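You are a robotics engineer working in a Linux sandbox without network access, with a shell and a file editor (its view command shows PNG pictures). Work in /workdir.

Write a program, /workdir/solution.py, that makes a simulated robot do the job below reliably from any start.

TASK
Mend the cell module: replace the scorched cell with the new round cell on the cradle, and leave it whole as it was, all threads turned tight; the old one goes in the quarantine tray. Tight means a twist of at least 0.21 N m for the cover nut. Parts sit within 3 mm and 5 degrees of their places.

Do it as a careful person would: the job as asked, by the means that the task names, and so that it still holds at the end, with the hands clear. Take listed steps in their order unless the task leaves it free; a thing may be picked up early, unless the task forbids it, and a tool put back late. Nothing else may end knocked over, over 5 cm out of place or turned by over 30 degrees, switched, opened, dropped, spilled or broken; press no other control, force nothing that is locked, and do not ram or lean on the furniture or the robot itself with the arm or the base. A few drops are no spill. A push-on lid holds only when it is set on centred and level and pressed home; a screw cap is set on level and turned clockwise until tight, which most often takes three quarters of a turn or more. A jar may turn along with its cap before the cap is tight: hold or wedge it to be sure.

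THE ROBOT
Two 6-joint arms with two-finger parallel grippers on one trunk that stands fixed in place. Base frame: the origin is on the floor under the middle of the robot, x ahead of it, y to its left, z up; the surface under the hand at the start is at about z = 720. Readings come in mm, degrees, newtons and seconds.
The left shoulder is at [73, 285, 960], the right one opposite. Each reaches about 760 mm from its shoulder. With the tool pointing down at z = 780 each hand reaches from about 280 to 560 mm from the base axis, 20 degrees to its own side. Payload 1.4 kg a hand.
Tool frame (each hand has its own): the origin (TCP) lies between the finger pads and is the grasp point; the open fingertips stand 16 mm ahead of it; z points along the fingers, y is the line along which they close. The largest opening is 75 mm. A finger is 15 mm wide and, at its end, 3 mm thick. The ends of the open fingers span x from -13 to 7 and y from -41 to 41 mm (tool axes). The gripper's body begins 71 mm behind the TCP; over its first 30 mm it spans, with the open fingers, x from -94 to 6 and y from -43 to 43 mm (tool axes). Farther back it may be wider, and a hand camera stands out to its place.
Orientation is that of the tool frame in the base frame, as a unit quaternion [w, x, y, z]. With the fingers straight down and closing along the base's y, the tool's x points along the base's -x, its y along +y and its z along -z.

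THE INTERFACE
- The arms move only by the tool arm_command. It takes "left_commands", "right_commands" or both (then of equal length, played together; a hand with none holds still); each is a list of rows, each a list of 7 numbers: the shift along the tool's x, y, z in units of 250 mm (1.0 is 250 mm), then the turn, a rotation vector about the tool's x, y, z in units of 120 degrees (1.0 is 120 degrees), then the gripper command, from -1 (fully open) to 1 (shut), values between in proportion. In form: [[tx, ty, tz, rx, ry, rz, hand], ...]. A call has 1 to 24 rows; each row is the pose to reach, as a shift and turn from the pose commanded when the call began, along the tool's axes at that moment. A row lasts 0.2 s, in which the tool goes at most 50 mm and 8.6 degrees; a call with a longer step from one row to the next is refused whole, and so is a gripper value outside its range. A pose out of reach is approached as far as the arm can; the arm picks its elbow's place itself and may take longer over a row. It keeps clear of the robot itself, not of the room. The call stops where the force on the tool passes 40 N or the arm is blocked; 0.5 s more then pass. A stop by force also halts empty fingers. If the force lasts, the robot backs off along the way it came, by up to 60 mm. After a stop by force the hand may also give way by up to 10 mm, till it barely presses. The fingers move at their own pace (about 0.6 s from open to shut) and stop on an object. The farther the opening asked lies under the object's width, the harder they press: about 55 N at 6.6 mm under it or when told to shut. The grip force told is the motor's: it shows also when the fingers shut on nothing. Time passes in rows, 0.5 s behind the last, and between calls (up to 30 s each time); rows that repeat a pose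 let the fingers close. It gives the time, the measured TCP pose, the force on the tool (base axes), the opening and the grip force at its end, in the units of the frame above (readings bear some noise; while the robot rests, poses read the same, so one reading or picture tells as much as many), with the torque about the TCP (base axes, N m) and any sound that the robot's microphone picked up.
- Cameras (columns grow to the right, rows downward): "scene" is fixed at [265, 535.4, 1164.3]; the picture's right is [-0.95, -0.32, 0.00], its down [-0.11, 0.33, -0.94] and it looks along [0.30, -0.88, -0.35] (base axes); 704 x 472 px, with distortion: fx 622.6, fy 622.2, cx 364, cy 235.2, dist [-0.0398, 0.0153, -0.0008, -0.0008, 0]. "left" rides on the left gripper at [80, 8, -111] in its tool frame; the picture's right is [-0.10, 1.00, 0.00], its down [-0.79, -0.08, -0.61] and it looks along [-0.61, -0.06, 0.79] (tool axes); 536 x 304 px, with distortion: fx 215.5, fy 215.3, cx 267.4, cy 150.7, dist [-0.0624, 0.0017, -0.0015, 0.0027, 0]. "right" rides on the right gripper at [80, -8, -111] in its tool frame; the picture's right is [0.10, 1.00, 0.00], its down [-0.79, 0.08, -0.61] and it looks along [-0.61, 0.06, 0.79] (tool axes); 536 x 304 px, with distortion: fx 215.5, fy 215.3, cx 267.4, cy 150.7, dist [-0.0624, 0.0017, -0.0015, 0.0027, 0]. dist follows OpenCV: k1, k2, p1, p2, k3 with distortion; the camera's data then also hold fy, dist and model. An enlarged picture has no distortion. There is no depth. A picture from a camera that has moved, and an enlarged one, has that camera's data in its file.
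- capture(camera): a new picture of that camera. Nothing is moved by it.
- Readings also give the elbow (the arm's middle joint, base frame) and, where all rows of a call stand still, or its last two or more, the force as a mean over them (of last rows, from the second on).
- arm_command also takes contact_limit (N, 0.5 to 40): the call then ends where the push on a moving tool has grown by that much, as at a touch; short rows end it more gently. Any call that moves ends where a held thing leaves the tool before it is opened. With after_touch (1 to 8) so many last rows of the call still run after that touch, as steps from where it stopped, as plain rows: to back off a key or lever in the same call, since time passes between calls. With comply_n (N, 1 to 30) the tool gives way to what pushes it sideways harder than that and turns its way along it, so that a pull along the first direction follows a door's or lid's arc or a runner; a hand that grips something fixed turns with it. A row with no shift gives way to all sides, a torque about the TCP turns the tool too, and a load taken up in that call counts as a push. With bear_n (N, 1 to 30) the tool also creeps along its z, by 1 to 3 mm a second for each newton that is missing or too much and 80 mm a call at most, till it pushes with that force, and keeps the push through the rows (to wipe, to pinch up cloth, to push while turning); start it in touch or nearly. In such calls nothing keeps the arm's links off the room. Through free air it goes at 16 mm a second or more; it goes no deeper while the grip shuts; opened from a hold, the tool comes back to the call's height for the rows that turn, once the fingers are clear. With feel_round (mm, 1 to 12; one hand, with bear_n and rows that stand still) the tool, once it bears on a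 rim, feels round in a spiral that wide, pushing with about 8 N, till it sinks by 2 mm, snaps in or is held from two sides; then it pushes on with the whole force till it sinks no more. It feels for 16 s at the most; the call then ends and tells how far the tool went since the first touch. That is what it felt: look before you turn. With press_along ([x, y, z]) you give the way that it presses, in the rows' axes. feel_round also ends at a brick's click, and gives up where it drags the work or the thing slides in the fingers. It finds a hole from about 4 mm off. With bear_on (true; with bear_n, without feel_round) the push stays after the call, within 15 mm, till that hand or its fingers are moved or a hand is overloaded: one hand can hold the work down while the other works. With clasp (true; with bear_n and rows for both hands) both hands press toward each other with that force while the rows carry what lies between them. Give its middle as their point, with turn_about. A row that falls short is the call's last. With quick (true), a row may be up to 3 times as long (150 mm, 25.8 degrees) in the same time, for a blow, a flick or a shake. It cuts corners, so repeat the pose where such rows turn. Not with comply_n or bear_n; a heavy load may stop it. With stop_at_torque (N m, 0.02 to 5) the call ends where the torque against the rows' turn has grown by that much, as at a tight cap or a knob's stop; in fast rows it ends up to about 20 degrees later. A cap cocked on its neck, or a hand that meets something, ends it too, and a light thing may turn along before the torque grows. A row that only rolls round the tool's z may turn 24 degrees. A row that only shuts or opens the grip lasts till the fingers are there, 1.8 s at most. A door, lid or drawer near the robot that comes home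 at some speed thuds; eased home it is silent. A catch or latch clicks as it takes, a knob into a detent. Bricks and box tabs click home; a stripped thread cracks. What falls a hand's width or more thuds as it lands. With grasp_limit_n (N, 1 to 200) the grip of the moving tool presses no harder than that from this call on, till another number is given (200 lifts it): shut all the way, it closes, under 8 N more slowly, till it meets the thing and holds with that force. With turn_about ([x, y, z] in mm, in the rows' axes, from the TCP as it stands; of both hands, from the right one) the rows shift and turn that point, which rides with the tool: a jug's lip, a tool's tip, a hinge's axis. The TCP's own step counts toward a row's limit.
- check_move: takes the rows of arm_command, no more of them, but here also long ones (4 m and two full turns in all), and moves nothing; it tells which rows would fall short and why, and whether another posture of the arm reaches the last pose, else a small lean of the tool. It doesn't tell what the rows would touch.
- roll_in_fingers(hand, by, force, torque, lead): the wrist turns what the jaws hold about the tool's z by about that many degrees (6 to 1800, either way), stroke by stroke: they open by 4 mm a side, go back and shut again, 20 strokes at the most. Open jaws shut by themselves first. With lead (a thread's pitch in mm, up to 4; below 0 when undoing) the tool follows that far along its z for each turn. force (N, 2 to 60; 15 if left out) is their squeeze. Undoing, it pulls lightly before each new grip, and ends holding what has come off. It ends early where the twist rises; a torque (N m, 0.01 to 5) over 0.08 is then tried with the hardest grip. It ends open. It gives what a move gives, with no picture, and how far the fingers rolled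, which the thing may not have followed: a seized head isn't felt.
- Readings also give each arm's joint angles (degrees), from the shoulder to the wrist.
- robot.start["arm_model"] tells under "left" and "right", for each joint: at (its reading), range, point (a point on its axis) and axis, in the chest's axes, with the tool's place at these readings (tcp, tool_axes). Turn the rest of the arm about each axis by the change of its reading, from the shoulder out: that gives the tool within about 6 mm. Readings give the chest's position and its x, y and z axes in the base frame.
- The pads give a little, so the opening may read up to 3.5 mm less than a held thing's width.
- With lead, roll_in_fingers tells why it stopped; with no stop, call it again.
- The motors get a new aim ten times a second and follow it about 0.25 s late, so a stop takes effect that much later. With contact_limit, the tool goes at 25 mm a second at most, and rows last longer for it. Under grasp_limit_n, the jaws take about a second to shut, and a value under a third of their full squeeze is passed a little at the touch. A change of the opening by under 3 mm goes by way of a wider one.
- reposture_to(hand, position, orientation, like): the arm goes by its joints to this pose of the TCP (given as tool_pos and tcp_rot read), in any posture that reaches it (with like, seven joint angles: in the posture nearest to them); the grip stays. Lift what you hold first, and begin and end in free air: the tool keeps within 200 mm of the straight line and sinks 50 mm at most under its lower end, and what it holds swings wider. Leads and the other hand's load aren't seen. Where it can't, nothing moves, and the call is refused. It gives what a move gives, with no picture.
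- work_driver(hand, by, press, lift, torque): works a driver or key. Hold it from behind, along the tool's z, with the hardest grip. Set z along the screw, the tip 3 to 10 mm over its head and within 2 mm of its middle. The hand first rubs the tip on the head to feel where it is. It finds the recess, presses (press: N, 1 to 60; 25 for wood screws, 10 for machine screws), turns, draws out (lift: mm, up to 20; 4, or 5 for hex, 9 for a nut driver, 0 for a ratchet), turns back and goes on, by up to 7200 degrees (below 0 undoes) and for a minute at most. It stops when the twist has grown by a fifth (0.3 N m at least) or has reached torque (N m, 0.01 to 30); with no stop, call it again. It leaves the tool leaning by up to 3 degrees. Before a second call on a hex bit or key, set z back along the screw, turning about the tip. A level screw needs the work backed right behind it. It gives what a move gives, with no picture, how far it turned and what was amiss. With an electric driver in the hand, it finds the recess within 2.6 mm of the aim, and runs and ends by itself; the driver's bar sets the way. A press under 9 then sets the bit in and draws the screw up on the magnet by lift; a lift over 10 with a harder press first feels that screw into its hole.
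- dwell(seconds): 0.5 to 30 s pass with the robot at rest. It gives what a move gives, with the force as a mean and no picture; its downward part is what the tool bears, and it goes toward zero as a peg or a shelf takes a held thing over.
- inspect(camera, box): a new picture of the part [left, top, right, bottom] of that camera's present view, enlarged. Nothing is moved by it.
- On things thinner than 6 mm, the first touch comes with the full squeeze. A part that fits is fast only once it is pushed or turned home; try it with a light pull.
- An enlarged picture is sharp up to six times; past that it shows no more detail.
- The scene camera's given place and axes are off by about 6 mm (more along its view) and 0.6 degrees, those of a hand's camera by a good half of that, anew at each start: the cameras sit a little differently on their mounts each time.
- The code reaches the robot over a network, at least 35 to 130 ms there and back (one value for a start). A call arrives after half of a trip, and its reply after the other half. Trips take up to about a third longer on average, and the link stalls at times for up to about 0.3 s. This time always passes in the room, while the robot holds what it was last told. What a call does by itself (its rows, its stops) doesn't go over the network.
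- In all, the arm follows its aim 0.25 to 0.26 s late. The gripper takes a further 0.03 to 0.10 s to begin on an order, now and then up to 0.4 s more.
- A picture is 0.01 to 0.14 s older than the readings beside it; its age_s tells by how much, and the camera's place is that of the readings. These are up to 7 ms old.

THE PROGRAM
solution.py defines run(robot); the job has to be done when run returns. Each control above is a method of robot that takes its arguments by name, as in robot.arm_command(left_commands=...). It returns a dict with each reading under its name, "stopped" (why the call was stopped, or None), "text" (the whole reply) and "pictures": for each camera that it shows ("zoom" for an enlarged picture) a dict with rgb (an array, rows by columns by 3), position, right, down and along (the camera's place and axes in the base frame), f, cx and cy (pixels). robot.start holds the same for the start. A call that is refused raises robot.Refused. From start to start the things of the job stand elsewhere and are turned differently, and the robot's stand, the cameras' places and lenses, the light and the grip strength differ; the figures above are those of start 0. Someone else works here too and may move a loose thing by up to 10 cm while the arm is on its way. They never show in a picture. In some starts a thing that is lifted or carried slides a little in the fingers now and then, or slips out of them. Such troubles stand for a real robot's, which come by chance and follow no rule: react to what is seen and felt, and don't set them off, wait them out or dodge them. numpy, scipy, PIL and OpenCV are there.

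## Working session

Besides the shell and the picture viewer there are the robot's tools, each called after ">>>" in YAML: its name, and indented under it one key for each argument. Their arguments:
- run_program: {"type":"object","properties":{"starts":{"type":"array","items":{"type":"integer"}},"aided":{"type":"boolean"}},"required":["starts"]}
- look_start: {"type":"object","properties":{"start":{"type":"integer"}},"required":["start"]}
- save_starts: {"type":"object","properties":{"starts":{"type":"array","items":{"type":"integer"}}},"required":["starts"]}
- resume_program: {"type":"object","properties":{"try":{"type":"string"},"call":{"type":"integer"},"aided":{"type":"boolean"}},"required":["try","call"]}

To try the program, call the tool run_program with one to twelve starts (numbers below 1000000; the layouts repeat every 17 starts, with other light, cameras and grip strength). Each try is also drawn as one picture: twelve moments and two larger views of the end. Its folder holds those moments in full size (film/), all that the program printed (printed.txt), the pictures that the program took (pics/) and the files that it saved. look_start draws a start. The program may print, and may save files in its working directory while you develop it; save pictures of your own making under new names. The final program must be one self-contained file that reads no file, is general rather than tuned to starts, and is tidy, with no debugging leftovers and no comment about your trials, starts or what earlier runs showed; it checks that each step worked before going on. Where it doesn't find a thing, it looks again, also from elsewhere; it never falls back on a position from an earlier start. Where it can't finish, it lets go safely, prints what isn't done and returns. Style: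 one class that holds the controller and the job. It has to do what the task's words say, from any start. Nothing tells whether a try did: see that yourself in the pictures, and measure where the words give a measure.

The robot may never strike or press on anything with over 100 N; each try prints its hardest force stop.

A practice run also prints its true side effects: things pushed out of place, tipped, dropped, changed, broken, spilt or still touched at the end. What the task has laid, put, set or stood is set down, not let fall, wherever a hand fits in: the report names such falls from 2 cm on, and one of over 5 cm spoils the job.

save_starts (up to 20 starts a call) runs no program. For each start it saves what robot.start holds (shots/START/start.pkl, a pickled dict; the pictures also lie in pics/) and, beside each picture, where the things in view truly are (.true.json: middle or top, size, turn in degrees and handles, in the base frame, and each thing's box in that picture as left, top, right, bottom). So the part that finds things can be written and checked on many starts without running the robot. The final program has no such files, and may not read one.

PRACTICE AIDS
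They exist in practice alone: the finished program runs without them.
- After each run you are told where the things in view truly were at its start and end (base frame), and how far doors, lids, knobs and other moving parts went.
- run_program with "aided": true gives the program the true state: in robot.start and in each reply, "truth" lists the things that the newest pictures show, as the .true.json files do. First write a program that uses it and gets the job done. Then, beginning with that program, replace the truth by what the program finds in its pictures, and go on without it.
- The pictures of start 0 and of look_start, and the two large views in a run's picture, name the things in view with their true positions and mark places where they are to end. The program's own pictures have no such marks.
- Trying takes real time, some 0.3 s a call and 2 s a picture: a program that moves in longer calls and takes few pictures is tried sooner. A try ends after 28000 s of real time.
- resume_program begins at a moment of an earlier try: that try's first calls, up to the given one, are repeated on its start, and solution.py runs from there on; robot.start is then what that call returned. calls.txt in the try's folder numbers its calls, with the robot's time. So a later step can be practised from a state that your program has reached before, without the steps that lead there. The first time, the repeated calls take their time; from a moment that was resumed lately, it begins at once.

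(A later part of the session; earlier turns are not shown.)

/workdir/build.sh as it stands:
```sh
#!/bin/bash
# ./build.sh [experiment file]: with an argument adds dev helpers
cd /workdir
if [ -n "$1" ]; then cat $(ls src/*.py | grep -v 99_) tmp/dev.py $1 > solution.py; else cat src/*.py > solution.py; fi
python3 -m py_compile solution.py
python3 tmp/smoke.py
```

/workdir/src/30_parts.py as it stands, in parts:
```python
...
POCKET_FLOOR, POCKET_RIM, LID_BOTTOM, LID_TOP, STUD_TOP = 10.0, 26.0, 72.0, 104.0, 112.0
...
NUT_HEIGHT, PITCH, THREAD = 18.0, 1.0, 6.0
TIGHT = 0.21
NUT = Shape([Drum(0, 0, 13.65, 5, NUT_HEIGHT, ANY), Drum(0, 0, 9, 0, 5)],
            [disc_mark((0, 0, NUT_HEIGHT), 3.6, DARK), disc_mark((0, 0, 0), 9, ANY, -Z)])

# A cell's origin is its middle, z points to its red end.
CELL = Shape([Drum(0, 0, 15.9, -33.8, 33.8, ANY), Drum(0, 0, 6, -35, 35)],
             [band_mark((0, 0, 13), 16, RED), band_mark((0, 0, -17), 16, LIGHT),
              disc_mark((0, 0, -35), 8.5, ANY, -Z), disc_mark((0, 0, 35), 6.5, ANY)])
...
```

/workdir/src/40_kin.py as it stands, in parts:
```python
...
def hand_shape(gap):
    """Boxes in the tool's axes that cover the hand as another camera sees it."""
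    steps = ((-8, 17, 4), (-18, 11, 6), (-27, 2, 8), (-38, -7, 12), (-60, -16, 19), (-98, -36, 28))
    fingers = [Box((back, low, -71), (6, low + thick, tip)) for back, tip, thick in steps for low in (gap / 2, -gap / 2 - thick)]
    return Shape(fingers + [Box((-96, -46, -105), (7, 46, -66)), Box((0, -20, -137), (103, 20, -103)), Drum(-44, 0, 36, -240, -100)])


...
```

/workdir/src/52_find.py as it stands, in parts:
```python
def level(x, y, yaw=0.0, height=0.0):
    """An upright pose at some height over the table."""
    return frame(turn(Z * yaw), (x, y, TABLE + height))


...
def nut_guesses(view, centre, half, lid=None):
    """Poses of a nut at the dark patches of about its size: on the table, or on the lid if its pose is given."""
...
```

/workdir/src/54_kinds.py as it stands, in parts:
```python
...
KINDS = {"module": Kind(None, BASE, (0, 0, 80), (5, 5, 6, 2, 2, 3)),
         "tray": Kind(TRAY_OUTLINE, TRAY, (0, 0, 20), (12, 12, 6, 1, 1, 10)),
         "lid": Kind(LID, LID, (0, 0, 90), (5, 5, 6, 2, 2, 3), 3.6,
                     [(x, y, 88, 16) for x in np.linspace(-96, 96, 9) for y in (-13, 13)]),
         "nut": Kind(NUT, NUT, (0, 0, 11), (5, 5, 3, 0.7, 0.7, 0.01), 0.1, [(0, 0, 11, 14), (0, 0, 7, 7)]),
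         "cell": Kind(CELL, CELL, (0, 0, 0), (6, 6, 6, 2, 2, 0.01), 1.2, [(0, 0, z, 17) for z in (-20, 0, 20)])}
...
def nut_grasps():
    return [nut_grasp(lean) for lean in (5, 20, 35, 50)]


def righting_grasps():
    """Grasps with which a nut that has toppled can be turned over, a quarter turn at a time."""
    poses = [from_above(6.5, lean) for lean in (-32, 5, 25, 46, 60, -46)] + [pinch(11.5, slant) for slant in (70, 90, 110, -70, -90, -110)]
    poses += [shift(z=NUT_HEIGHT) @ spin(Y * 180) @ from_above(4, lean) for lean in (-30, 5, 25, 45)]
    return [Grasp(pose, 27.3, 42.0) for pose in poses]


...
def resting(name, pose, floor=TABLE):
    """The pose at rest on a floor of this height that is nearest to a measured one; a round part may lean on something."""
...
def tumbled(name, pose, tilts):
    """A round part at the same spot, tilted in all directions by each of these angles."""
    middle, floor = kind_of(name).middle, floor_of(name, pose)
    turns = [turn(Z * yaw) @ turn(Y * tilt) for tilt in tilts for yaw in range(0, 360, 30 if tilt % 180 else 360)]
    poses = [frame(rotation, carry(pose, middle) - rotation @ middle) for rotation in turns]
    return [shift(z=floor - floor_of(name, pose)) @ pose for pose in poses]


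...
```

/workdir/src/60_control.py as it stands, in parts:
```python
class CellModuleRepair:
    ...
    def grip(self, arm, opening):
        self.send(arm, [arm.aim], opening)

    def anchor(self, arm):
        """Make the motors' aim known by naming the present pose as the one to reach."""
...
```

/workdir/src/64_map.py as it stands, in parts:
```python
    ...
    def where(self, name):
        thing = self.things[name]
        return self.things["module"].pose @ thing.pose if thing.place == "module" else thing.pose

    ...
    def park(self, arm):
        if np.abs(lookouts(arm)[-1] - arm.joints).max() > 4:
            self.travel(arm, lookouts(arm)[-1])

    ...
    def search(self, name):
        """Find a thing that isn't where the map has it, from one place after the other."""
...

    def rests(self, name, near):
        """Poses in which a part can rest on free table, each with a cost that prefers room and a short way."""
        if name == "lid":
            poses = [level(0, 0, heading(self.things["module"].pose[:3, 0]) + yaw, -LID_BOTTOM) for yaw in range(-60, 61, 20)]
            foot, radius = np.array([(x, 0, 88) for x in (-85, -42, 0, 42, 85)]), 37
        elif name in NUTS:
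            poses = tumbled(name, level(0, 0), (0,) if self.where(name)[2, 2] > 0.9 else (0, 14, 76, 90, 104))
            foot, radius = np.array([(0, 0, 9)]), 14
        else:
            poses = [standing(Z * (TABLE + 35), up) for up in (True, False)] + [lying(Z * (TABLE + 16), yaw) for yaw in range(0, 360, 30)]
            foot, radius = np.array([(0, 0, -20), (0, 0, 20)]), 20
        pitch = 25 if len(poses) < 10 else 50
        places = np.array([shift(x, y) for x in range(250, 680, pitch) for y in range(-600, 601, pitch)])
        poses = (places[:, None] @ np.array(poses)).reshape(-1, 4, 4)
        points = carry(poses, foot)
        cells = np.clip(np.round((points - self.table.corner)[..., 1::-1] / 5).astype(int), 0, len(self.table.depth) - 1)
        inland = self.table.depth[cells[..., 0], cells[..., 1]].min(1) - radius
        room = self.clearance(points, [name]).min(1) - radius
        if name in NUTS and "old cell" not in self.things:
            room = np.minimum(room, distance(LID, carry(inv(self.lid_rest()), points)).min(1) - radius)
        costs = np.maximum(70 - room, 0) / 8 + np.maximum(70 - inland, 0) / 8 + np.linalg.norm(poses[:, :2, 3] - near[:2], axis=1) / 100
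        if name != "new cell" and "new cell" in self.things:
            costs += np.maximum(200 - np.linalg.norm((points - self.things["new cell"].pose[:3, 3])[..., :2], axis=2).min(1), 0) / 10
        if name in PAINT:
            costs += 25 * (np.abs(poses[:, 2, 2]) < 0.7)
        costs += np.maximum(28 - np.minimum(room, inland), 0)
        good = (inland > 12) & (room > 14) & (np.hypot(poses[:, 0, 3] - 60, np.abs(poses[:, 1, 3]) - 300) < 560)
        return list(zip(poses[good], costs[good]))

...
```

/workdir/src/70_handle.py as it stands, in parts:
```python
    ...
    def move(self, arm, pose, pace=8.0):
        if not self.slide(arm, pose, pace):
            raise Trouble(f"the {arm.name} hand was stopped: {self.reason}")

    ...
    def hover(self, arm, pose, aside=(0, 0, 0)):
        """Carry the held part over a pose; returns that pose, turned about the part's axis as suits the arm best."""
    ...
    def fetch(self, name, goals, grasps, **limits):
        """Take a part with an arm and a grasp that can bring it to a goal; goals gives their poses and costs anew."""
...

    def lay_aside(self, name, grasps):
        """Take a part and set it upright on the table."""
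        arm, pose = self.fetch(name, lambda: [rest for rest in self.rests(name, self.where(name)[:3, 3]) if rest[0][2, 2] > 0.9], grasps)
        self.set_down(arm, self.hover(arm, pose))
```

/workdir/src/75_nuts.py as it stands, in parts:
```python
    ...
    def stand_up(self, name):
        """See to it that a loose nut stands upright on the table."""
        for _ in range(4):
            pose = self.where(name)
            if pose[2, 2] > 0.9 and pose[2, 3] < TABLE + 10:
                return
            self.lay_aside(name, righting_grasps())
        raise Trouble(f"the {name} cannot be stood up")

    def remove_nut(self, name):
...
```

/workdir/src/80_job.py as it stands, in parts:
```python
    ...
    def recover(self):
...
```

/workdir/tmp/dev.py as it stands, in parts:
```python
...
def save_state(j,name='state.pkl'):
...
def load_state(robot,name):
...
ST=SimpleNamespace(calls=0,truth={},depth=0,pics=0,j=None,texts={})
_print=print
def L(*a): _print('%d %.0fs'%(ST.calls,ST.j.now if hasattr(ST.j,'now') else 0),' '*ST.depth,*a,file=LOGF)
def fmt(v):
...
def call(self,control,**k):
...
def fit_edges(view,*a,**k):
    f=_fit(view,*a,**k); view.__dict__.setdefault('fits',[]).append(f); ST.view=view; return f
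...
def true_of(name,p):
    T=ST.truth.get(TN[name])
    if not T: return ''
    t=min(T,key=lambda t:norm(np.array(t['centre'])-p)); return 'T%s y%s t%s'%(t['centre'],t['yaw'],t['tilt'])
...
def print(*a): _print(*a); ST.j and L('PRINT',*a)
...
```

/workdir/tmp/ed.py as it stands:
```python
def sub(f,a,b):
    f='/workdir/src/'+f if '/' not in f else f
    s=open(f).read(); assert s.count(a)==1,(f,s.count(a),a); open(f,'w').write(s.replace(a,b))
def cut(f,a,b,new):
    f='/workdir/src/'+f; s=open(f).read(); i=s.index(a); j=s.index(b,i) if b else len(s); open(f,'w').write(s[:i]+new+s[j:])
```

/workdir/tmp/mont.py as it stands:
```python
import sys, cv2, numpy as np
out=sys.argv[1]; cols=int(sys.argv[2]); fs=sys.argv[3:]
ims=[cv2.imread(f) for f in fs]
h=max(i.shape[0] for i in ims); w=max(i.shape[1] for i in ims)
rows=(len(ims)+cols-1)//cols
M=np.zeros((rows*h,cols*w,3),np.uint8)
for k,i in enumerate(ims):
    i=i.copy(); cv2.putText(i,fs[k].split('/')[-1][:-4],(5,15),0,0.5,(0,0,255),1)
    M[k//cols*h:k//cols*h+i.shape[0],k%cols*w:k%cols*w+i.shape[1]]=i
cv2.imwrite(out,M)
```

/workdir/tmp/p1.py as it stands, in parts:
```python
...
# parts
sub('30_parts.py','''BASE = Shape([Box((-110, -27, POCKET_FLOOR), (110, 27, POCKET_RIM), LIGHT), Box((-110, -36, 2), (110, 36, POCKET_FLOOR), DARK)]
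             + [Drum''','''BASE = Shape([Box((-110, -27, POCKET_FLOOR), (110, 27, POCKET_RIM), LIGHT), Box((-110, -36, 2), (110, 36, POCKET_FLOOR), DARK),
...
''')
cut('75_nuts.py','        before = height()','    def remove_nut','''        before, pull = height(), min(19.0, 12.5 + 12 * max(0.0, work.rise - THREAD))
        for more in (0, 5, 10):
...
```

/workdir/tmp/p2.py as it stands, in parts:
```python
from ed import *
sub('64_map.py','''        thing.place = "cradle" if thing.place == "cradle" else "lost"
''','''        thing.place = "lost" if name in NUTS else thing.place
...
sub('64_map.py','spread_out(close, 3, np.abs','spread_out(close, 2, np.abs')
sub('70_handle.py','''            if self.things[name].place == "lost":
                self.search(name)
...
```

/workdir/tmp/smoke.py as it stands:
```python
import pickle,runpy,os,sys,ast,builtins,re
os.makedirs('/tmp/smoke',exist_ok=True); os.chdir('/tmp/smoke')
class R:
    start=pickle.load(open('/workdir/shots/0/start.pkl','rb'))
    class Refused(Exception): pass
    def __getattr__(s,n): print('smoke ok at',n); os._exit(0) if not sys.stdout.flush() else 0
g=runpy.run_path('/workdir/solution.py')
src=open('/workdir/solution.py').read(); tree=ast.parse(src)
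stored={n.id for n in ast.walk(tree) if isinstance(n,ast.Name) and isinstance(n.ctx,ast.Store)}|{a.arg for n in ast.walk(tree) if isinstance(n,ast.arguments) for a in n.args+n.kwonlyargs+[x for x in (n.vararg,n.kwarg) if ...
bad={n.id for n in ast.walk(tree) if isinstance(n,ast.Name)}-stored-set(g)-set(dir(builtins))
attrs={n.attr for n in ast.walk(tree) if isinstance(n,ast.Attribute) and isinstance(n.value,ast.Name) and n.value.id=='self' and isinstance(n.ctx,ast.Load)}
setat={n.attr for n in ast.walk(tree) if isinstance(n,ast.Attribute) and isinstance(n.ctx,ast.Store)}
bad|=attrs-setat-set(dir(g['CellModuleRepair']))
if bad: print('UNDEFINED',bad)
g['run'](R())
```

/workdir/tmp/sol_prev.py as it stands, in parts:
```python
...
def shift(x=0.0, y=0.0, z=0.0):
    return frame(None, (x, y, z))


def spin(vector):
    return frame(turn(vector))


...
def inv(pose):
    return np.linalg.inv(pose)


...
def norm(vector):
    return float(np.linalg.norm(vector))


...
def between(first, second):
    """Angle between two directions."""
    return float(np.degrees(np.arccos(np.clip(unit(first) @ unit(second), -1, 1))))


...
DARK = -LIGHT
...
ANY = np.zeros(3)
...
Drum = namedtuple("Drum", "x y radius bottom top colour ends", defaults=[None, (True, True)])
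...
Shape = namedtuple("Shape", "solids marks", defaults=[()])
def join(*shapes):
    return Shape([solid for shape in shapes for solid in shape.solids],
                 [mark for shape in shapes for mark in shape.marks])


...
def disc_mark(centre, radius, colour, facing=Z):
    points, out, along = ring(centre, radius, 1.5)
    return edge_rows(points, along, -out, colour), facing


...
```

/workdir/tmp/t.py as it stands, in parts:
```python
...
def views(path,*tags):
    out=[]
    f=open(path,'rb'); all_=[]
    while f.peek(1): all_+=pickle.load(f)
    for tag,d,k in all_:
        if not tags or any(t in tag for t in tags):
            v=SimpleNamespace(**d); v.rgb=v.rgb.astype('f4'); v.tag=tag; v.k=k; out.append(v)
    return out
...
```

```bash
cd /workdir && grep -v "settle\|TEXT" runs/046_start34/log.txt | cut -c1-200 | head -90; ls runs/046_start34/*.jpg | wc -l
```

```text
130 324s  anchor L = None  (1)
131 325s  anchor R = None  (1)
131 325s  plan lid [956] [20] = plan R G(-155 w54) <475.0 100.0 648.0 h-144.9 z(0.00 0.00)> final True legs 1  (0)
131 325s  plan left nut [48] [16] = plan R G(134 w27) <430.7 -82.9 732.0 h120.0 z(-0.49 0.84)> final True legs 1  (0)
131 325s  take> R left nut G(134 w27)
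134 331s   examine R left nut = <422.8 -72.5 722.0 h0.0 z(0.01 -0.01)> [0.83 58] T[424.0, -64.0, 729.0] y-36.0 t0 (1)
138 337s   close R left nut G(134 w27) = None gap 26.8 55 (1)
142 341s   check_hold R = True [0.93 39] mid[-0.1 -0.1 17.4] ax[-0.68  0.03 -0.73] gap 26.8 model[427.9 -74.9 760.1] T[423.0, -64.0, 756.0] y-37.0 t0 (1)
142 341s  take = True  (11)
142 341s  hover> R <430.7 -82.9 732.0 h120.0 z(-0.49 0.84)>
145 349s   check_hold R = True [1.00 35] mid[ 2.  -0.5 14.3] ax[-0.72  0.   -0.7 ] gap 26.8 model[427.  -73.1 767.8] T[426.0, -65.0, 765.0] y60.0 t79 (1)
145 349s  hover = <430.7 -82.9 732.0 h176.4 z(-0.49 0.84)>  (3)
145 349s  set_down> R <430.7 -82.9 732.0 h176.4 z(-0.49 0.84)>
148 353s   lower R = 1.8 err[0.5 1.3 1.8] F[-2.  -1.2  5.5] (2)
148 353s   release> R
153 359s   examine R left nut = <429.6 -79.2 737.6 h-60.0 z(-0.50 0.87)> [1.00 52] T[423.0, -61.0, 733.0] y32.0 t90 (1)
155 366s  search> left nut
157 366s   examine R left nut 40 = <427.4 -84.1 737.0 h120.3 z(-0.51 0.86)> [0.86 70] T[423.0, -61.0, 733.0] y32.0 t90 (1)
157 366s  FOUND <427.4 -84.1 733.6 h120.7 z(-0.51 0.86)> T[423.0, -61.0, 733.0] y32.0 t90
157 366s  plan lid [960] [20] = plan R G(-155 w54) <475.0 100.0 648.0 h-144.9 z(0.00 0.00)> final True legs 1  (0)
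157 366s  plan left nut [48] [16] = plan R G(-90 w27) <405.3 -90.8 737.6 h60.0 z(-0.49 -0.84)> final False legs 2  (0)
157 366s  take> R left nut G(-90 w27)
160 377s   examine R left nut = <429.7 -78.2 736.3 h120.6 z(-0.51 0.86)> [0.91 64] T[423.0, -61.0, 733.0] y32.0 t90 (1)
163 382s   close R left nut G(-90 w27) = None gap 27.0 55 (1)
167 386s   check_hold R = True [0.93 42] mid[-5.1  0.6 10.3] ax[ 1.   -0.   -0.05] gap 27.0 model[423.9 -71.  761.7] T[422.0, -62.0, 762.0] y32.0 t90 (1)
167 386s  take = True  (10)
167 386s  hover> R <405.3 -90.8 737.6 h60.0 z(-0.49 -0.84)>
170 393s   check_hold R = True [0.96 44] mid[-6.5 -0.  11.4] ax[ 1.   -0.01 -0.07] gap 27.0 model[400.6 -99.9 761.7] T[398.0, -92.0, 762.0] y110.0 t105 (1)
170 393s  hover = <405.3 -90.8 737.6 h60.0 z(-0.49 -0.84)>  (3)
170 393s  set_down> R <405.3 -90.8 737.6 h60.0 z(-0.49 -0.84)>
174 399s   lower R = -1.3 err[-0.1  1.5 -1.3] F[-0.8 -0.1  9.5] (3)
174 399s   release> R
179 405s   examine R left nut = <405.7 -89.1 736.6 h60.2 z(-0.50 -0.87)> [0.96 67] T[401.0, -87.0, 733.0] y151.0 t90 (1)
179 405s  plan lid [968] [20] = plan R G(-160 w54) <450.0 100.0 648.0 h-124.9 z(0.00 0.00)> final True legs 1  (0)
179 405s  plan left nut [48] [16] = plan R G(-90 w27) <405.3 -90.8 737.6 h60.0 z(-0.49 -0.84)> final False legs 2  (0)
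179 405s  take> R left nut G(-90 w27)
182 412s   examine R left nut = <405.6 -89.4 736.0 h60.0 z(-0.50 -0.86)> [0.93 65] T[401.0, -87.0, 733.0] y151.0 t90 (1)
188 419s   close R left nut G(-90 w27) = None gap 27.0 55 (1)
192 423s   check_hold R = True [0.91 42] mid[-6.2  0.2 10.6] ax[ 1.    0.   -0.02] gap 27.0 model[400.6 -97.  760.9] T[400.0, -87.0, 760.0] y152.0 t90 (1)
192 423s  take = True  (13)
192 423s  hover> R <405.3 -90.8 737.6 h60.0 z(-0.49 -0.84)>
194 426s   check_hold R = True [0.98 45] mid[-7.8 -0.2 12.9] ax[ 1.    0.   -0.06] gap 27.0 model[398.9 -98.  760.3] T[396.0, -90.0, 762.0] y114.0 t105 (1)
194 426s  hover = <405.3 -90.8 737.6 h60.0 z(-0.49 -0.84)>  (2)
194 426s  set_down> R <405.3 -90.8 737.6 h60.0 z(-0.49 -0.84)>
198 432s   lower R = -2.0 err[-1.6  1.5 -2.1] F[-2.5 -0.7  8.6] (3)
198 432s   release> R
203 438s   examine R left nut = <403.8 -89.7 736.4 h60.3 z(-0.50 -0.87)> [0.94 66] T[399.0, -88.0, 733.0] y152.0 t90 (1)
203 438s  plan lid [970] [20] = plan R G(-160 w54) <450.0 100.0 648.0 h-124.9 z(0.00 0.00)> final True legs 1  (0)
203 438s  plan left nut [48] [16] = plan R G(-90 w27) <405.3 -90.8 737.6 h60.0 z(-0.49 -0.84)> final False legs 2  (0)
203 438s  take> R left nut G(-90 w27)
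206 444s   examine R left nut = <403.7 -90.0 735.8 h60.2 z(-0.50 -0.87)> [0.90 63] T[399.0, -88.0, 733.0] y152.0 t90 (1)
210 449s   close R left nut G(-90 w27) = None gap 27.0 55 (1)
214 453s   check_hold R = True [0.93 42] mid[-4.6 -0.  10. ] ax[ 1.   -0.   -0.03] gap 27.0 model[399.9 -98.1 760.8] T[399.0, -88.0, 761.0] y152.0 t90 (1)
214 453s  take = True  (11)
214 453s  hover> R <405.3 -90.8 737.6 h60.0 z(-0.49 -0.84)>
216 456s   check_hold R = True [0.93 43] mid[-6.4  0.  12.1] ax[ 1.   -0.   -0.07] gap 27.0 model[399.7 -97.  761.3] T[397.0, -90.0, 763.0] y114.0 t105 (1)
216 456s  hover = <405.3 -90.8 737.6 h60.0 z(-0.49 -0.84)>  (2)
216 456s  set_down> R <405.3 -90.8 737.6 h60.0 z(-0.49 -0.84)>
220 463s   lower R = -2.1 err[ 0.7  1.6 -2. ] F[-0.1 -0.7  8.1] (3)
220 463s   release> R
225 468s   examine R left nut = <406.0 -89.8 736.5 h60.0 z(-0.50 -0.87)> [0.97 68] T[401.0, -88.0, 733.0] y152.0 t90 (1)
225 468s  plan lid [969] [20] = plan R G(-160 w54) <450.0 100.0 648.0 h-124.9 z(0.00 0.00)> final True legs 1  (0)
225 468s  plan left nut [48] [16] = plan R G(-90 w27) <405.3 -90.8 737.6 h60.0 z(-0.49 -0.84)> final False legs 2  (0)
225 468s  take> R left nut G(-90 w27)
228 474s   examine R left nut = <406.0 -90.3 736.0 h59.9 z(-0.50 -0.87)> [0.90 63] T[401.0, -88.0, 733.0] y152.0 t90 (1)
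233 480s   close R left nut G(-90 w27) = None gap 27.0 55 (1)
237 485s   check_hold R = True [0.91 43] mid[-6.9  0.  11.1] ax[ 1.   -0.   -0.03] gap 27.0 model[402.5 -98.3 760.4] T[401.0, -88.0, 761.0] y152.0 t90 (1)
237 485s  take = True  (12)
237 485s  hover> R <405.3 -90.8 737.6 h60.0 z(-0.49 -0.84)>
239 488s   check_hold R = True [0.93 43] mid[-8.2  0.1 12.7] ax[ 1.   -0.   -0.07] gap 27.0 model[399.4 -97.  761.3] T[397.0, -90.0, 763.0] y114.0 t105 (1)
239 488s  hover = <405.3 -90.8 737.6 h60.0 z(-0.49 -0.84)>  (2)
239 488s  set_down> R <405.3 -90.8 737.6 h60.0 z(-0.49 -0.84)>
243 493s   lower R = -1.8 err[ 0.5  1.3 -1.8] F[0.9 0.4 9.2] (3)
243 493s   release> R
248 499s   examine R left nut = <405.9 -89.5 736.4 h60.2 z(-0.50 -0.87)> [0.96 67] T[401.0, -87.0, 733.0] y152.0 t90 (1)
248 499s  plan lid [969] [20] = plan R G(-160 w54) <450.0 100.0 648.0 h-124.9 z(0.00 0.00)> final True legs 1  (0)
248 499s  plan left nut [48] [16] = plan R G(-90 w27) <405.3 -90.8 737.6 h60.0 z(-0.49 -0.84)> final False legs 2  (0)
248 499s  take> R left nut G(-90 w27)
251 505s   examine R left nut = <405.7 -90.1 736.2 h60.1 z(-0.50 -0.87)> [0.90 63] T[401.0, -87.0, 733.0] y152.0 t90 (1)
254 510s   close R left nut G(-90 w27) = None gap 27.0 55 (1)
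258 514s   check_hold R = True [0.93 42] mid[-6.8  0.3  9.5] ax[ 1.   -0.   -0.03] gap 27.0 model[402.5 -96.3 762.4] T[402.0, -87.0, 762.0] y152.0 t90 (1)
258 514s  take = True  (10)
258 514s  hover> R <405.3 -90.8 737.6 h60.0 z(-0.49 -0.84)>
260 517s   check_hold R = True [0.96 45] mid[-7.9 -0.3 11.7] ax[ 1.   -0.   -0.06] gap 27.0 model[400.5 -98.1 761.4] T[397.0, -91.0, 763.0] y113.0 t105 (1)
260 517s  hover = <405.3 -90.8 737.6 h60.0 z(-0.49 -0.84)>  (2)
260 517s  set_down> R <405.3 -90.8 737.6 h60.0 z(-0.49 -0.84)>
264 523s   lower R = -2.0 err[-2.   0.8 -2.1] F[-3.1 -1.2  8.3] (3)
264 523s   release> R
269 529s   examine R left nut = <403.5 -90.6 736.4 h60.1 z(-0.50 -0.87)> [0.96 67] T[398.0, -89.0, 733.0] y152.0 t90 (1)
269 529s  plan lid [971] [20] = plan R G(-160 w54) <425.0 100.0 648.0 h-104.9 z(0.00 0.00)> final True legs 1  (0)
37
```

```bash
cd /workdir/tmp && cat > p3.py <<'E'
from ed import *
sub('64_map.py','''    def rests(self, name, near):
        """Poses in which a part can rest on free table, each with a cost that prefers room and a short way."""''',
'''    def rests(self, name, near, tilts=None):
        """Poses in which a part can be left on free table, each with a cost that prefers room and a short way.

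        A nut stays the way up that it is, unless tilts are given.
        """''')
sub('64_map.py','(0,) if self.where(name)[2, 2] > 0.9 else (0, 14, 76, 90, 104))','tilts or [90 * round(between(self.where(name)[:3, 2], Z) / 90)])')
sub('70_handle.py','''    def lay_aside(self, name, grasps):
        """Take a part and set it upright on the table."""
        arm, pose = self.fetch(name, lambda: [rest for rest in self.rests(name, self.where(name)[:3, 3]) if rest[0][2, 2] > 0.9], grasps)
''','''    def lay_aside(self, name, grasps, tilts=None):
        """Take a part and set it on free table."""
        arm, pose = self.fetch(name, lambda: self.rests(name, self.where(name)[:3, 3], tilts), grasps)
''')
sub('75_nuts.py','''        """See to it that a loose nut stands upright on the table."""
        for _ in range(4):''','''        """See to it that a loose nut stands upright on the table; let go a little short of a quarter turn, it drops flat."""
        for _ in range(5):''')
sub('75_nuts.py','self.lay_aside(name, righting_grasps())','self.lay_aside(name, righting_grasps(), (90, 104) if pose[2, 2] < -0.7 else (0, 14))')
E
python3 p3.py; cd ../runs/046_start34; python3 ../../tmp/mont.py ../../tmp/m.png 3 v134* v145* v153* v157* v160* v167*
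```

```text
(no output)
```

View /workdir/tmp/m.png

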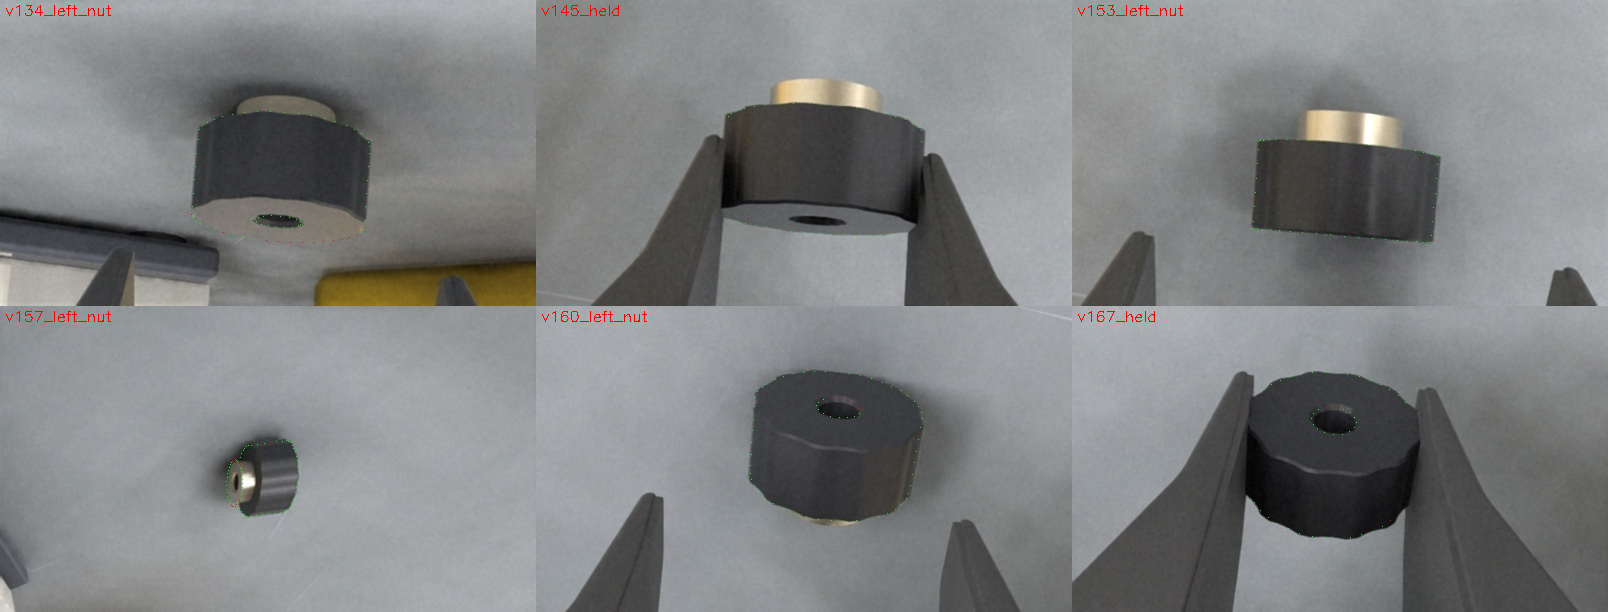

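```bash
cd /workdir && ./build.sh && grep -n "def lay_aside" -A4 src/70_handle.py && cd tmp && cat > a.py <<'E'
from t import *
V=views('/workdir/runs/046_start34/views.pkl','145 ','153 ','157 ','134 ','179 ','192 ')
for v in V:
    P=v.k['pose']; out=[]
    for r in (7,7.5,8,8.5,9):
      for b in (0,):
        S=Shape([Drum(0,0,13.65,5,18,ANY),Drum(0,0,r,b,5,ANY,(True,False))],[disc_mark((0,0,18),3.6,DARK),disc_mark((0,0,b),3,DARK,-Z)])
        f=fit_edges(v,S,P,(5,5,3,.7,.7,.01),3,(),(0,0,11)); out.append('r%.1f %.2f %d'%(r,f.support,f.count))
    print(v.tag,' | '.join(out))
E
python3 a.py
```

```text
smoke ok at reposture_to
147:    def lay_aside(self, name, grasps, tilts=None):
148-        """Take a part and set it on free table."""
149-        arm, pose = self.fetch(name, lambda: self.rests(name, self.where(name)[:3, 3], tilts), grasps)
150-        self.set_down(arm, self.hover(arm, pose))
134 left nut r7.0 0.85 68 | r7.5 0.87 72 | r8.0 0.86 72 | r8.5 0.74 62 | r9.0 0.81 70
145 held r7.0 1.00 47 | r7.5 0.98 46 | r8.0 1.00 49 | r8.5 0.96 46 | r9.0 0.82 41
153 left nut r7.0 1.00 66 | r7.5 0.96 64 | r8.0 0.97 66 | r8.5 0.91 63 | r9.0 0.88 61
157 left nut r7.0 0.84 65 | r7.5 0.91 70 | r8.0 0.91 72 | r8.5 0.82 64 | r9.0 0.92 72
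179 left nut r7.0 0.94 66 | r7.5 0.94 66 | r8.0 0.94 66 | r8.5 0.94 66 | r9.0 0.94 66
192 held r7.0 0.87 39 | r7.5 0.87 39 | r8.0 0.87 41 | r8.5 0.88 45 | r9.0 0.87 46
```

```bash
cd /workdir/tmp && cat > a.py <<'E'
from t import *
A=Shape([Drum(0,0,13.65,5,18,ANY),Drum(0,0,9,0,5)],[disc_mark((0,0,18),3.6,DARK)])
B=Shape([Drum(0,0,13.65,5,18,ANY),Drum(0,0,7.9,0,5,ANY,(True,False))],[disc_mark((0,0,18),3.6,DARK),disc_mark((0,0,0),3,DARK,-Z),disc_mark((0,0,0),7.9,ANY,-Z)])
R={}
for run in sorted(glob.glob('/workdir/runs/042_start*'))[:8]:
    for v in views(run+'/views.pkl','nut','cmp'):
        if 'cmp' in v.tag:
            if 'nut' not in v.k['name']: continue
            P=v.k['held']; scr=[(hand_shape(v.k['gap']),v.k['tool'])] if v.hand!=v.k['worker'] else []; key='cmp'+str(v.hand!=v.k['worker'])
        else: P=v.k['pose']; scr=[]; key='table'
        a,b=(fit_edges(v,S,P,(4,4,4,.5,.5,.01),3,scr,(0,0,0)) for S in (A,B))
        R.setdefault(key,[]).append((a.support,b.support,a.count,b.count,norm((a.pose-b.pose)[:3,3])))
for k,r in R.items():
    r=np.array(r); print(k,len(r),'mean',r.mean(0),'min',r.min(0),'p10',np.percentile(r,10,0),'max move',r[:,4].max())
E
python3 a.py
```

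```text
table 32 mean [ 0.89  0.89 62.56 63.72  0.09] min [0.07 0.07 5.   5.   0.  ] p10 [ 0.84  0.85 59.   61.1   0.  ] max move 1.0888511930030695
cmpFalse 15 mean [ 0.96  0.96 43.87 46.07  0.09] min [ 0.9   0.85 41.   41.    0.  ] p10 [ 0.91  0.9  42.4  43.    0.  ] max move 0.5190748893298501
cmpTrue 17 mean [ 0.94  0.91 35.53 41.88  0.59] min [ 0.59  0.45 12.   17.    0.  ] p10 [ 0.87  0.87 20.   24.2   0.04] max move 3.033417712596758
```

```bash
cd /workdir/tmp && python3 - <<'E'
from ed import *
cut('30_parts.py','NUT = Shape(','\n\n# A cell','''NUT = Shape([Drum(0, 0, 13.65, 5, NUT_HEIGHT, ANY), Drum(0, 0, 7.9, 0, 5, ANY, (True, False))],
            [disc_mark((0, 0, NUT_HEIGHT), 3.6, DARK), disc_mark((0, 0, 0), 3, DARK, -Z), disc_mark((0, 0, 0), 7.9, ANY, -Z)])''')
E
cd /workdir && cat > tmp/e3.py <<'E'
def forget(j,name):
    j.things[name].place='lost'; j.things[name].pose=resting(name,shift(20,15)@level(*j.where(name)[:2,3]))
    j.park(j.arms[0]); j.park(j.arms[1]); j.search(name); L('FOUND',fmt(j.where(name)),true_of(name,j.where(name)[:3,3]))
def drop(j,name,x,y,h,tilt=0):
    M=j.things['module'].pose; P=M@shift(x,y,LID_TOP)
    arm,pose=j.fetch(name,lambda:[(P,0.)],nut_grasps()); pose=j.hover(arm,pose)
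    j.move(arm,shift(z=h)@pose@inv(arm.held.grasp)@spin(X*tilt)); j.grip(arm,45); arm.gap=0; L('DROPPED')
    j.call('dwell',seconds=1); held=arm.held; held.width=99
    j.recover(); L('FOUND',j.things[name].place,fmt(j.where(name)),true_of(name,j.where(name)[:3,3])); j.remove_nut(name)
def run(robot):
    j=load_state(robot,'/workdir/runs/042_start34/s2.pkl'); ST.j=j; ST.calls=128; name='left nut'
    j.call('dwell',seconds=0.5)
    for a in j.arms: j.anchor(a)
    try:
        j.lay_aside(name,righting_grasps(),(76,)); forget(j,name)
        j.lay_aside(name,righting_grasps(),(166,)); forget(j,name)
        j.stand_up(name)
        drop(j,name,-94,0,36); drop(j,name,-90,2,36); drop(j,name,-86,-3,40,10)
    except Exception: L(traceback.format_exc())
    j.calls=ST.calls; save_state(j,'s2b.pkl'); _print(ST.calls)
E
./build.sh tmp/e3.py
```

```text
smoke ok at dwell
```

>>> resume_program:
  try: "042_start34"
  call: 128
  aided: true

```text
start 34: the program ran to its end; ended at 367 s after 28 calls; force stops 0; side effects: none; picture: runs/047_start34/film.png
truly, at the start (base frame, mm): module base middle [480.0, -216.0, 776.0], turned -123.0 degrees; round cell middle [511.0, -168.0, 765.0], turned -123.0 degrees; round cell middle [470.0, -231.0, 765.0], turned -123.0 degrees; round cell middle [450.0, -263.0, 765.0], turned -123.0 degrees; round cell middle [631.0, -333.0, 741.0], turned 16.0 degrees; cell comb middle [480.0, -216.0, 798.0], turned -123.0 degrees; module cover middle [480.0, -216.0, 814.0], turned -123.0 degrees; cover nut middle [531.0, -137.0, 833.0], turned -123.0 degrees; cover nut middle [429.0, -295.0, 833.0], turned -123.0 degrees; scorched cell middle [490.0, -200.0, 765.0], turned -123.0 degrees; bin top [590.0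, -23.0, 724.0], turned -162.0 degrees; quarantine tray middle [590.0, -23.0, 737.0], turned -162.0 degrees
truly, at the end (base frame, mm): module base middle [480.0, -215.0, 776.0], turned -123.0 degrees; round cell middle [511.0, -168.0, 765.0], turned -123.0 degrees; round cell middle [470.0, -231.0, 765.0], turned -123.0 degrees; round cell middle [449.0, -263.0, 765.0], turned -124.0 degrees; round cell middle [631.0, -333.0, 741.0], turned 16.0 degrees; cell comb middle [480.0, -216.0, 799.0], turned -123.0 degrees; module cover middle [480.0, -216.0, 815.0], turned -123.0 degrees; cover nut middle [398.0, -89.0, 733.0], turned 62.0 degrees; cover nut middle [429.0, -294.0, 833.0], turned -123.0 degrees; scorched cell middle [490.0, -200.0, 765.0], turned -123.0 degrees; bin top [590.0, -23.0, 724.0], turned -162.0 degrees; cradle middle [631.0, -333.0, 726.0], turned -74.0 degrees
156
```

```bash
cd /workdir && grep -v "settle\|TEXT" runs/047_start34/log.txt | cut -c1-200 | tail -22
```

```text
156 366s  lay_aside> left nut [16] (166)
156 366s   plan lid [969] [20] = plan R G(-160 w54) <450.0 100.0 648.0 h-124.9 z(0.00 0.00)> final True legs 1  (0)
156 366s   plan lid [969] [20] = plan R G(-160 w54) <450.0 100.0 648.0 h-124.9 z(0.00 0.00)> final True legs 1  (0)
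156 366s  Traceback (most recent call last):
  File "solution.py", line 2416, in run
    j.lay_aside(name,righting_grasps(),(166,)); forget(j,name)
    ~~~~~~~~~~~^^^^^^^^^^^^^^^^^^^^^^^^^^^^^^^
  File "solution.py", line 2311, in g
    try: r=f(self,*a,**k)
           ~^^^^^^^^^^^^^
  File "solution.py", line 1741, in lay_aside
    arm, pose = self.fetch(name, lambda: self.rests(name, self.where(name)[:3, 3], tilts), grasps)
                ~~~~~~~~~~^^^^^^^^^^^^^^^^^^^^^^^^^^^^^^^^^^^^^^^^^^^^^^^^^^^^^^^^^^^^^^^^^^^^^^^^
  File "solution.py", line 1726, in fetch
    leg = self.plan(name, goals(), grasps, **limits)
  File "solution.py", line 2311, in g
    try: r=f(self,*a,**k)
           ~^^^^^^^^^^^^^
  File "solution.py", line 1575, in plan
    raise Trouble(f"no arm can move the {name} to its place")
RuntimeError: no arm can move the left nut to its place
```

```bash
cd /workdir && sed -i 's/j.lay_aside(name,righting_grasps(),(166,))/j.lay_aside(name,righting_grasps()+[Grasp(shift(z=18)@spin(Y*180)@from_above(5,a),27.3,42.) for a in (60,-46)],(166,))/' tmp/e3.py && ./build.sh tmp/e3.py
```

```text
smoke ok at dwell
```

>>> resume_program:
  try: "042_start34"
  call: 128
  aided: true

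```text
start 34: the program ran to its end; ended at 470 s after 96 calls; force stops 0; side effects: none; picture: runs/048_start34/film.png
truly, at the start (base frame, mm): module base middle [480.0, -216.0, 776.0], turned -123.0 degrees; round cell middle [511.0, -168.0, 765.0], turned -123.0 degrees; round cell middle [470.0, -231.0, 765.0], turned -123.0 degrees; round cell middle [450.0, -263.0, 765.0], turned -123.0 degrees; round cell middle [631.0, -333.0, 741.0], turned 16.0 degrees; cell comb middle [480.0, -216.0, 798.0], turned -123.0 degrees; module cover middle [480.0, -216.0, 814.0], turned -123.0 degrees; cover nut middle [531.0, -137.0, 833.0], turned -123.0 degrees; cover nut middle [429.0, -295.0, 833.0], turned -123.0 degrees; scorched cell middle [490.0, -200.0, 765.0], turned -123.0 degrees; bin top [590.0, -23.0, 724.0], turned -162.0 degrees; quarantine tray middle [590.0, -23.0, 737.0], turned -162.0 degrees
truly, at the end (base frame, mm): module base middle [480.0, -215.0, 776.0], turned -123.0 degrees; round cell middle [511.0, -168.0, 765.0], turned -123.0 degrees; round cell middle [470.0, -231.0, 765.0], turned -123.0 degrees; round cell middle [449.0, -263.0, 765.0], turned -124.0 degrees; round cell middle [631.0, -333.0, 741.0], turned 16.0 degrees; cell comb middle [480.0, -216.0, 799.0], turned -123.0 degrees; module cover middle [480.0, -216.0, 815.0], turned -123.0 degrees; cover nut middle [408.0, -440.0, 729.0], turned -41.0 degrees; cover nut middle [429.0, -294.0, 833.0], turned -123.0 degrees; scorched cell middle [490.0, -200.0, 765.0], turned -123.0 degrees; bin top [590.0, -23.0, 724.0], turned -162.0 degrees; cradle middle [631.0, -333.0, 726.0], turned -74.0 degrees
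224
```

```bash
cd /workdir && R=$(ls -d runs/048*); grep -v "settle\|TEXT\|plan lid\|release\|hover\|lower\|take =\|anchor\|set_down" $R/log.txt | cut -c1-190 | tail -n +9 | head -100
```

```text
155 367s  search> left nut
157 367s   examine R left nut 40 = <405.4 -108.7 732.4 h-30.4 z(-0.86 0.51)> [0.80 56] T[398.0, -91.0, 733.0] y62.0 t90 (1)
157 367s  FOUND <405.4 -108.7 733.6 h149.3 z(-0.86 0.51)> T[398.0, -91.0, 733.0] y62.0 t90
157 367s  lay_aside> left nut [18] (166)
157 367s   plan left nut [966] [18] = plan R G(-90 w27) <394.5 -459.5 733.6 h60.0 z(0.50 0.87)> final False legs 2  (0)
157 367s   take> R left nut G(-90 w27)
160 378s    examine R left nut = <406.7 -105.1 735.4 h149.4 z(-0.86 0.51)> [0.90 70] T[398.0, -91.0, 733.0] y62.0 t90 (1)
164 384s    close R left nut G(-90 w27) = None gap 27.0 55 (1)
168 388s    check_hold R = True [0.93 42] mid[-4.2  0.6 10.9] ax[ 1.   -0.   -0.04] gap 27.0 model[ 397.3 -100.   759.6] T[397.0, -91.0, 760.0] y62.0 t90 (1)
171 396s    check_hold R = True [0.93 43] mid[-3.8  0.1 10.9] ax[ 1.   -0.   -0.04] gap 27.0 model[ 398.6 -448.7  763.3] T[406.0, -437.0, 765.0] y-35.0 t92 (1)
180 408s    examine R left nut = <395.6 -457.2 734.9 h-119.8 z(0.50 0.87)> [0.91 70] T[408.0, -437.0, 733.0] y-28.0 t90 (1)
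180 408s   plan left nut [950] [18] = plan R G(-60 w27) <401.3 -452.3 740.8 h-60.0 z(-0.12 0.21)> final True legs 1  (0)
180 408s   take> R left nut G(-60 w27)
183 414s    examine R left nut = <395.0 -457.4 735.2 h60.2 z(0.50 0.87)> [1.00 61] T[408.0, -437.0, 733.0] y-28.0 t90 (1)
189 421s    close R left nut G(-60 w27) = None gap 26.8 55 (1)
193 425s    check_hold R = True [1.00 50] mid[ 5.1 -0.1 13.4] ax[ 0.86 -0.    0.51] gap 26.8 model[ 398.1 -445.8  761.7] T[406.0, -435.0, 761.0] y-28.0 t90 (1)
195 431s    check_hold R = True [0.96 48] mid[ 4.2  0.3 13.2] ax[ 0.86 -0.    0.51] gap 26.8 model[ 398.9 -450.4  761.1] T[408.0, -437.0, 763.0] y-41.0 t166 (1)
204 442s    examine R left nut = <399.0 -451.5 739.1 h180.0 z(-0.00 -0.01)> [0.93 103] T[408.0, -440.0, 729.0] y-41.0 t180 (1)
205 447s  search> left nut
207 447s   examine R left nut 40 = None [0.59 19] T[429.0, -294.0, 833.0] y-123.0 t0 (1)
208 447s   examine R left nut 40 = None [0.00 0] T[429.0, -294.0, 833.0] y-123.0 t0 (1)
209 447s   examine R left nut 40 = None [0.00 0] T[429.0, -294.0, 833.0] y-123.0 t0 (1)
210 447s   examine R left nut 40 = None [0.00 0] T[429.0, -294.0, 833.0] y-123.0 t0 (1)
211 447s   examine R left nut 40 = None [0.44 12] T[429.0, -294.0, 833.0] y-123.0 t0 (1)
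212 447s   examine R left nut 40 = None [0.40 44] T[429.0, -294.0, 833.0] y-123.0 t0 (1)
215 454s   examine R left nut 40 = None [0.48 29] T[429.0, -294.0, 833.0] y-123.0 t0 (1)
216 454s   examine R left nut 40 = None [0.00 0] T[429.0, -294.0, 833.0] y-123.0 t0 (1)
217 454s   examine R left nut 40 = None [0.00 0] T[429.0, -294.0, 833.0] y-123.0 t0 (1)
218 454s   examine R left nut 40 = None [0.43 48] T[429.0, -294.0, 833.0] y-123.0 t0 (1)
221 462s   examine R left nut 40 = <398.1 -452.1 720.9 h-0.0 z(0.00 0.00)> [0.83 58] T[408.0, -440.0, 729.0] y-41.0 t180 (1)
221 462s  FOUND <398.2 -452.1 720.0 h0.0 z(0.00 0.00)> T[408.0, -440.0, 729.0] y-41.0 t180
221 462s  plan left nut [1] [4] = plan R G(130 w27) <531.2 -151.2 824.0 h-124.9 z(0.00 0.00)> final True legs 1  (0)
221 462s  take> R left nut G(130 w27)
224 470s   examine R left nut = <398.9 -453.0 738.6 h180.0 z(-0.00 -0.00)> [0.97 59] T[408.0, -440.0, 729.0] y-41.0 t180 (1)
224 470s  Traceback (most recent call last):
  File "solution.py", line 2418, in run
    drop(j,name,-94,0,36); drop(j,name,-90,2,36); drop(j,name,-86,-3,40,10)
    ~~~~^^^^^^^^^^^^^^^^^
  File "solution.py", line 2406, in drop
             ~~~~~~~^^^^^^^^^^^^^^^^^^^^^^^^^^^^^^^^^^^
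  File "solution.py", line 1726, in fetch
    leg = self.plan(name, goals(), grasps, **limits)
  File "solution.py", line 2311, in g
    try: r=f(self,*a,**k)
           ~^^^^^^^^^^^^^
  File "solution.py", line 1575, in plan
    raise Trouble(f"no arm can move the {name} to its place")
RuntimeError: no arm can move the left nut to its place
```

```bash
cd /workdir/runs/048_start34; ls pics | tail -52 | grep png | tr '\n' ' '; python3 ../../tmp/mont.py ../../tmp/m.png 3 v204* v221* v224* $(ls pics/*_right.png pics/*_left.png | sort | tail -3)
```

```text
186_zoom.png 189_right.png 190_zoom.png 193_zoom.png 202_zoom.png 205_zoom.png 215_zoom.png 218_zoom.png 229_zoom.png 231_zoom.png 240_zoom.png 243_right.png 244_zoom.png 245_zoom.png 246_zoom.png 247_zoom.png 248_zoom.png 249_zoom.png 251_right.png 252_zoom.png 253_zoom.png 254_zoom.png 255_zoom.png 257_right.png 258_zoom.png 261_zoom.png ls: cannot access 'pics/*_left.png': No such file or directory
```

View /workdir/tmp/m.png

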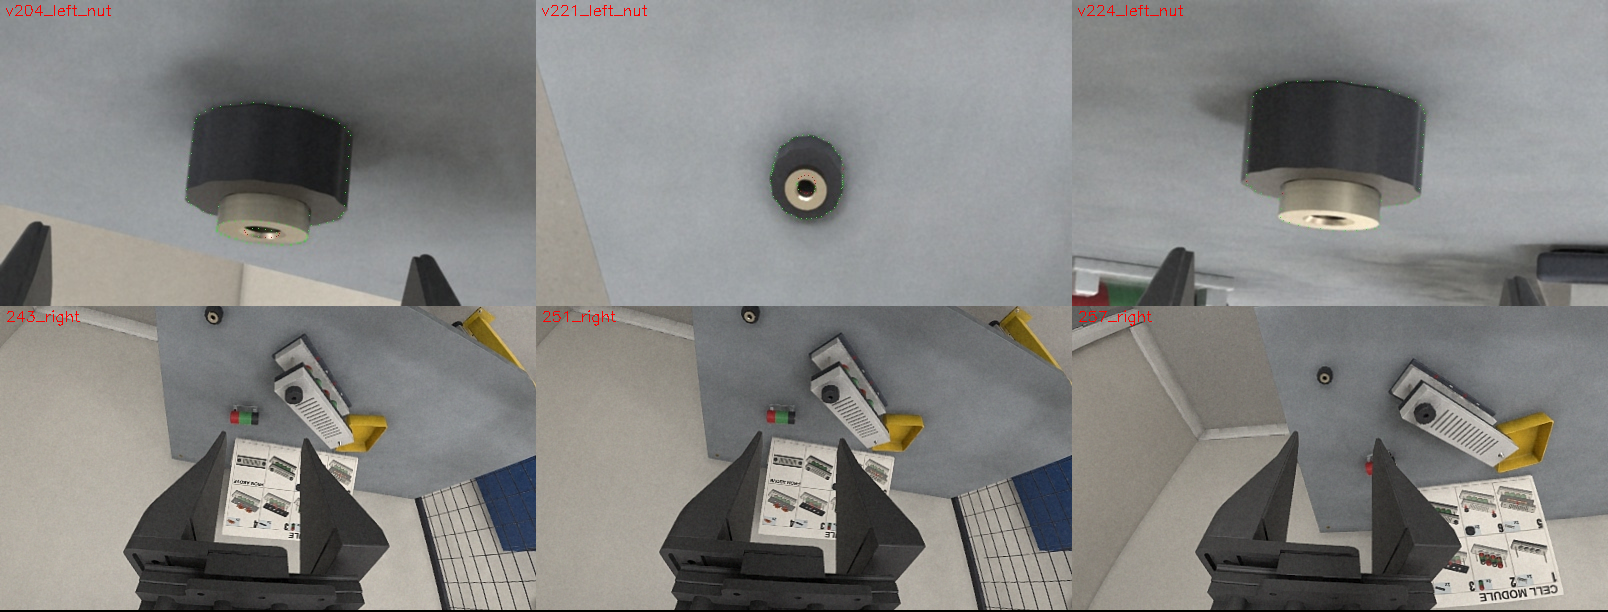

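```bash
cd /workdir/tmp && cat > a.py <<'E'
from t import *
v=views('/workdir/runs/048_start34/views.pkl','221 ')[0]; P=resting('left nut',v.k['pose'])
G=nut_guesses(v,P[:2,3],170); print([g[:3,3] for g in G],P[:3,3])
for s in [P]+G:
  for g in tumbled('left nut',s,(0,180)):
    for reach in (5,3):
      f=fit_edges(v,NUT,g,KINDS['nut'].spread,reach,(),(0,0,11)); print(g[2,2],g[:3,3],reach,'%.2f %d'%(f.support,f.count),f.pose[:3,3])
E
python3 a.py
```

```text
[array([ 393.09, -448.82,  720.  ])] [ 398.15 -452.1   720.  ]
1.0 [ 398.15 -452.1   720.  ] 5 0.83 58 [ 398.21 -452.14  720.77]
1.0 [ 398.15 -452.1   720.  ] 3 0.83 58 [ 398.27 -452.11  720.65]
-1.0 [ 398.15 -452.1   738.  ] 5 0.95 114 [ 398.42 -452.14  743.04]
-1.0 [ 398.15 -452.1   738.  ] 3 0.95 114 [ 398.39 -452.13  743.11]
1.0 [ 393.09 -448.82  720.  ] 5 0.47 33 [ 395.38 -450.29  719.41]
1.0 [ 393.09 -448.82  720.  ] 3 0.49 34 [ 395.35 -450.27  719.46]
-1.0 [ 393.09 -448.82  738.  ] 5 0.33 40 [ 393.89 -449.57  738.4 ]
-1.0 [ 393.09 -448.82  738.  ] 3 0.32 38 [ 393.9  -449.58  738.33]
```

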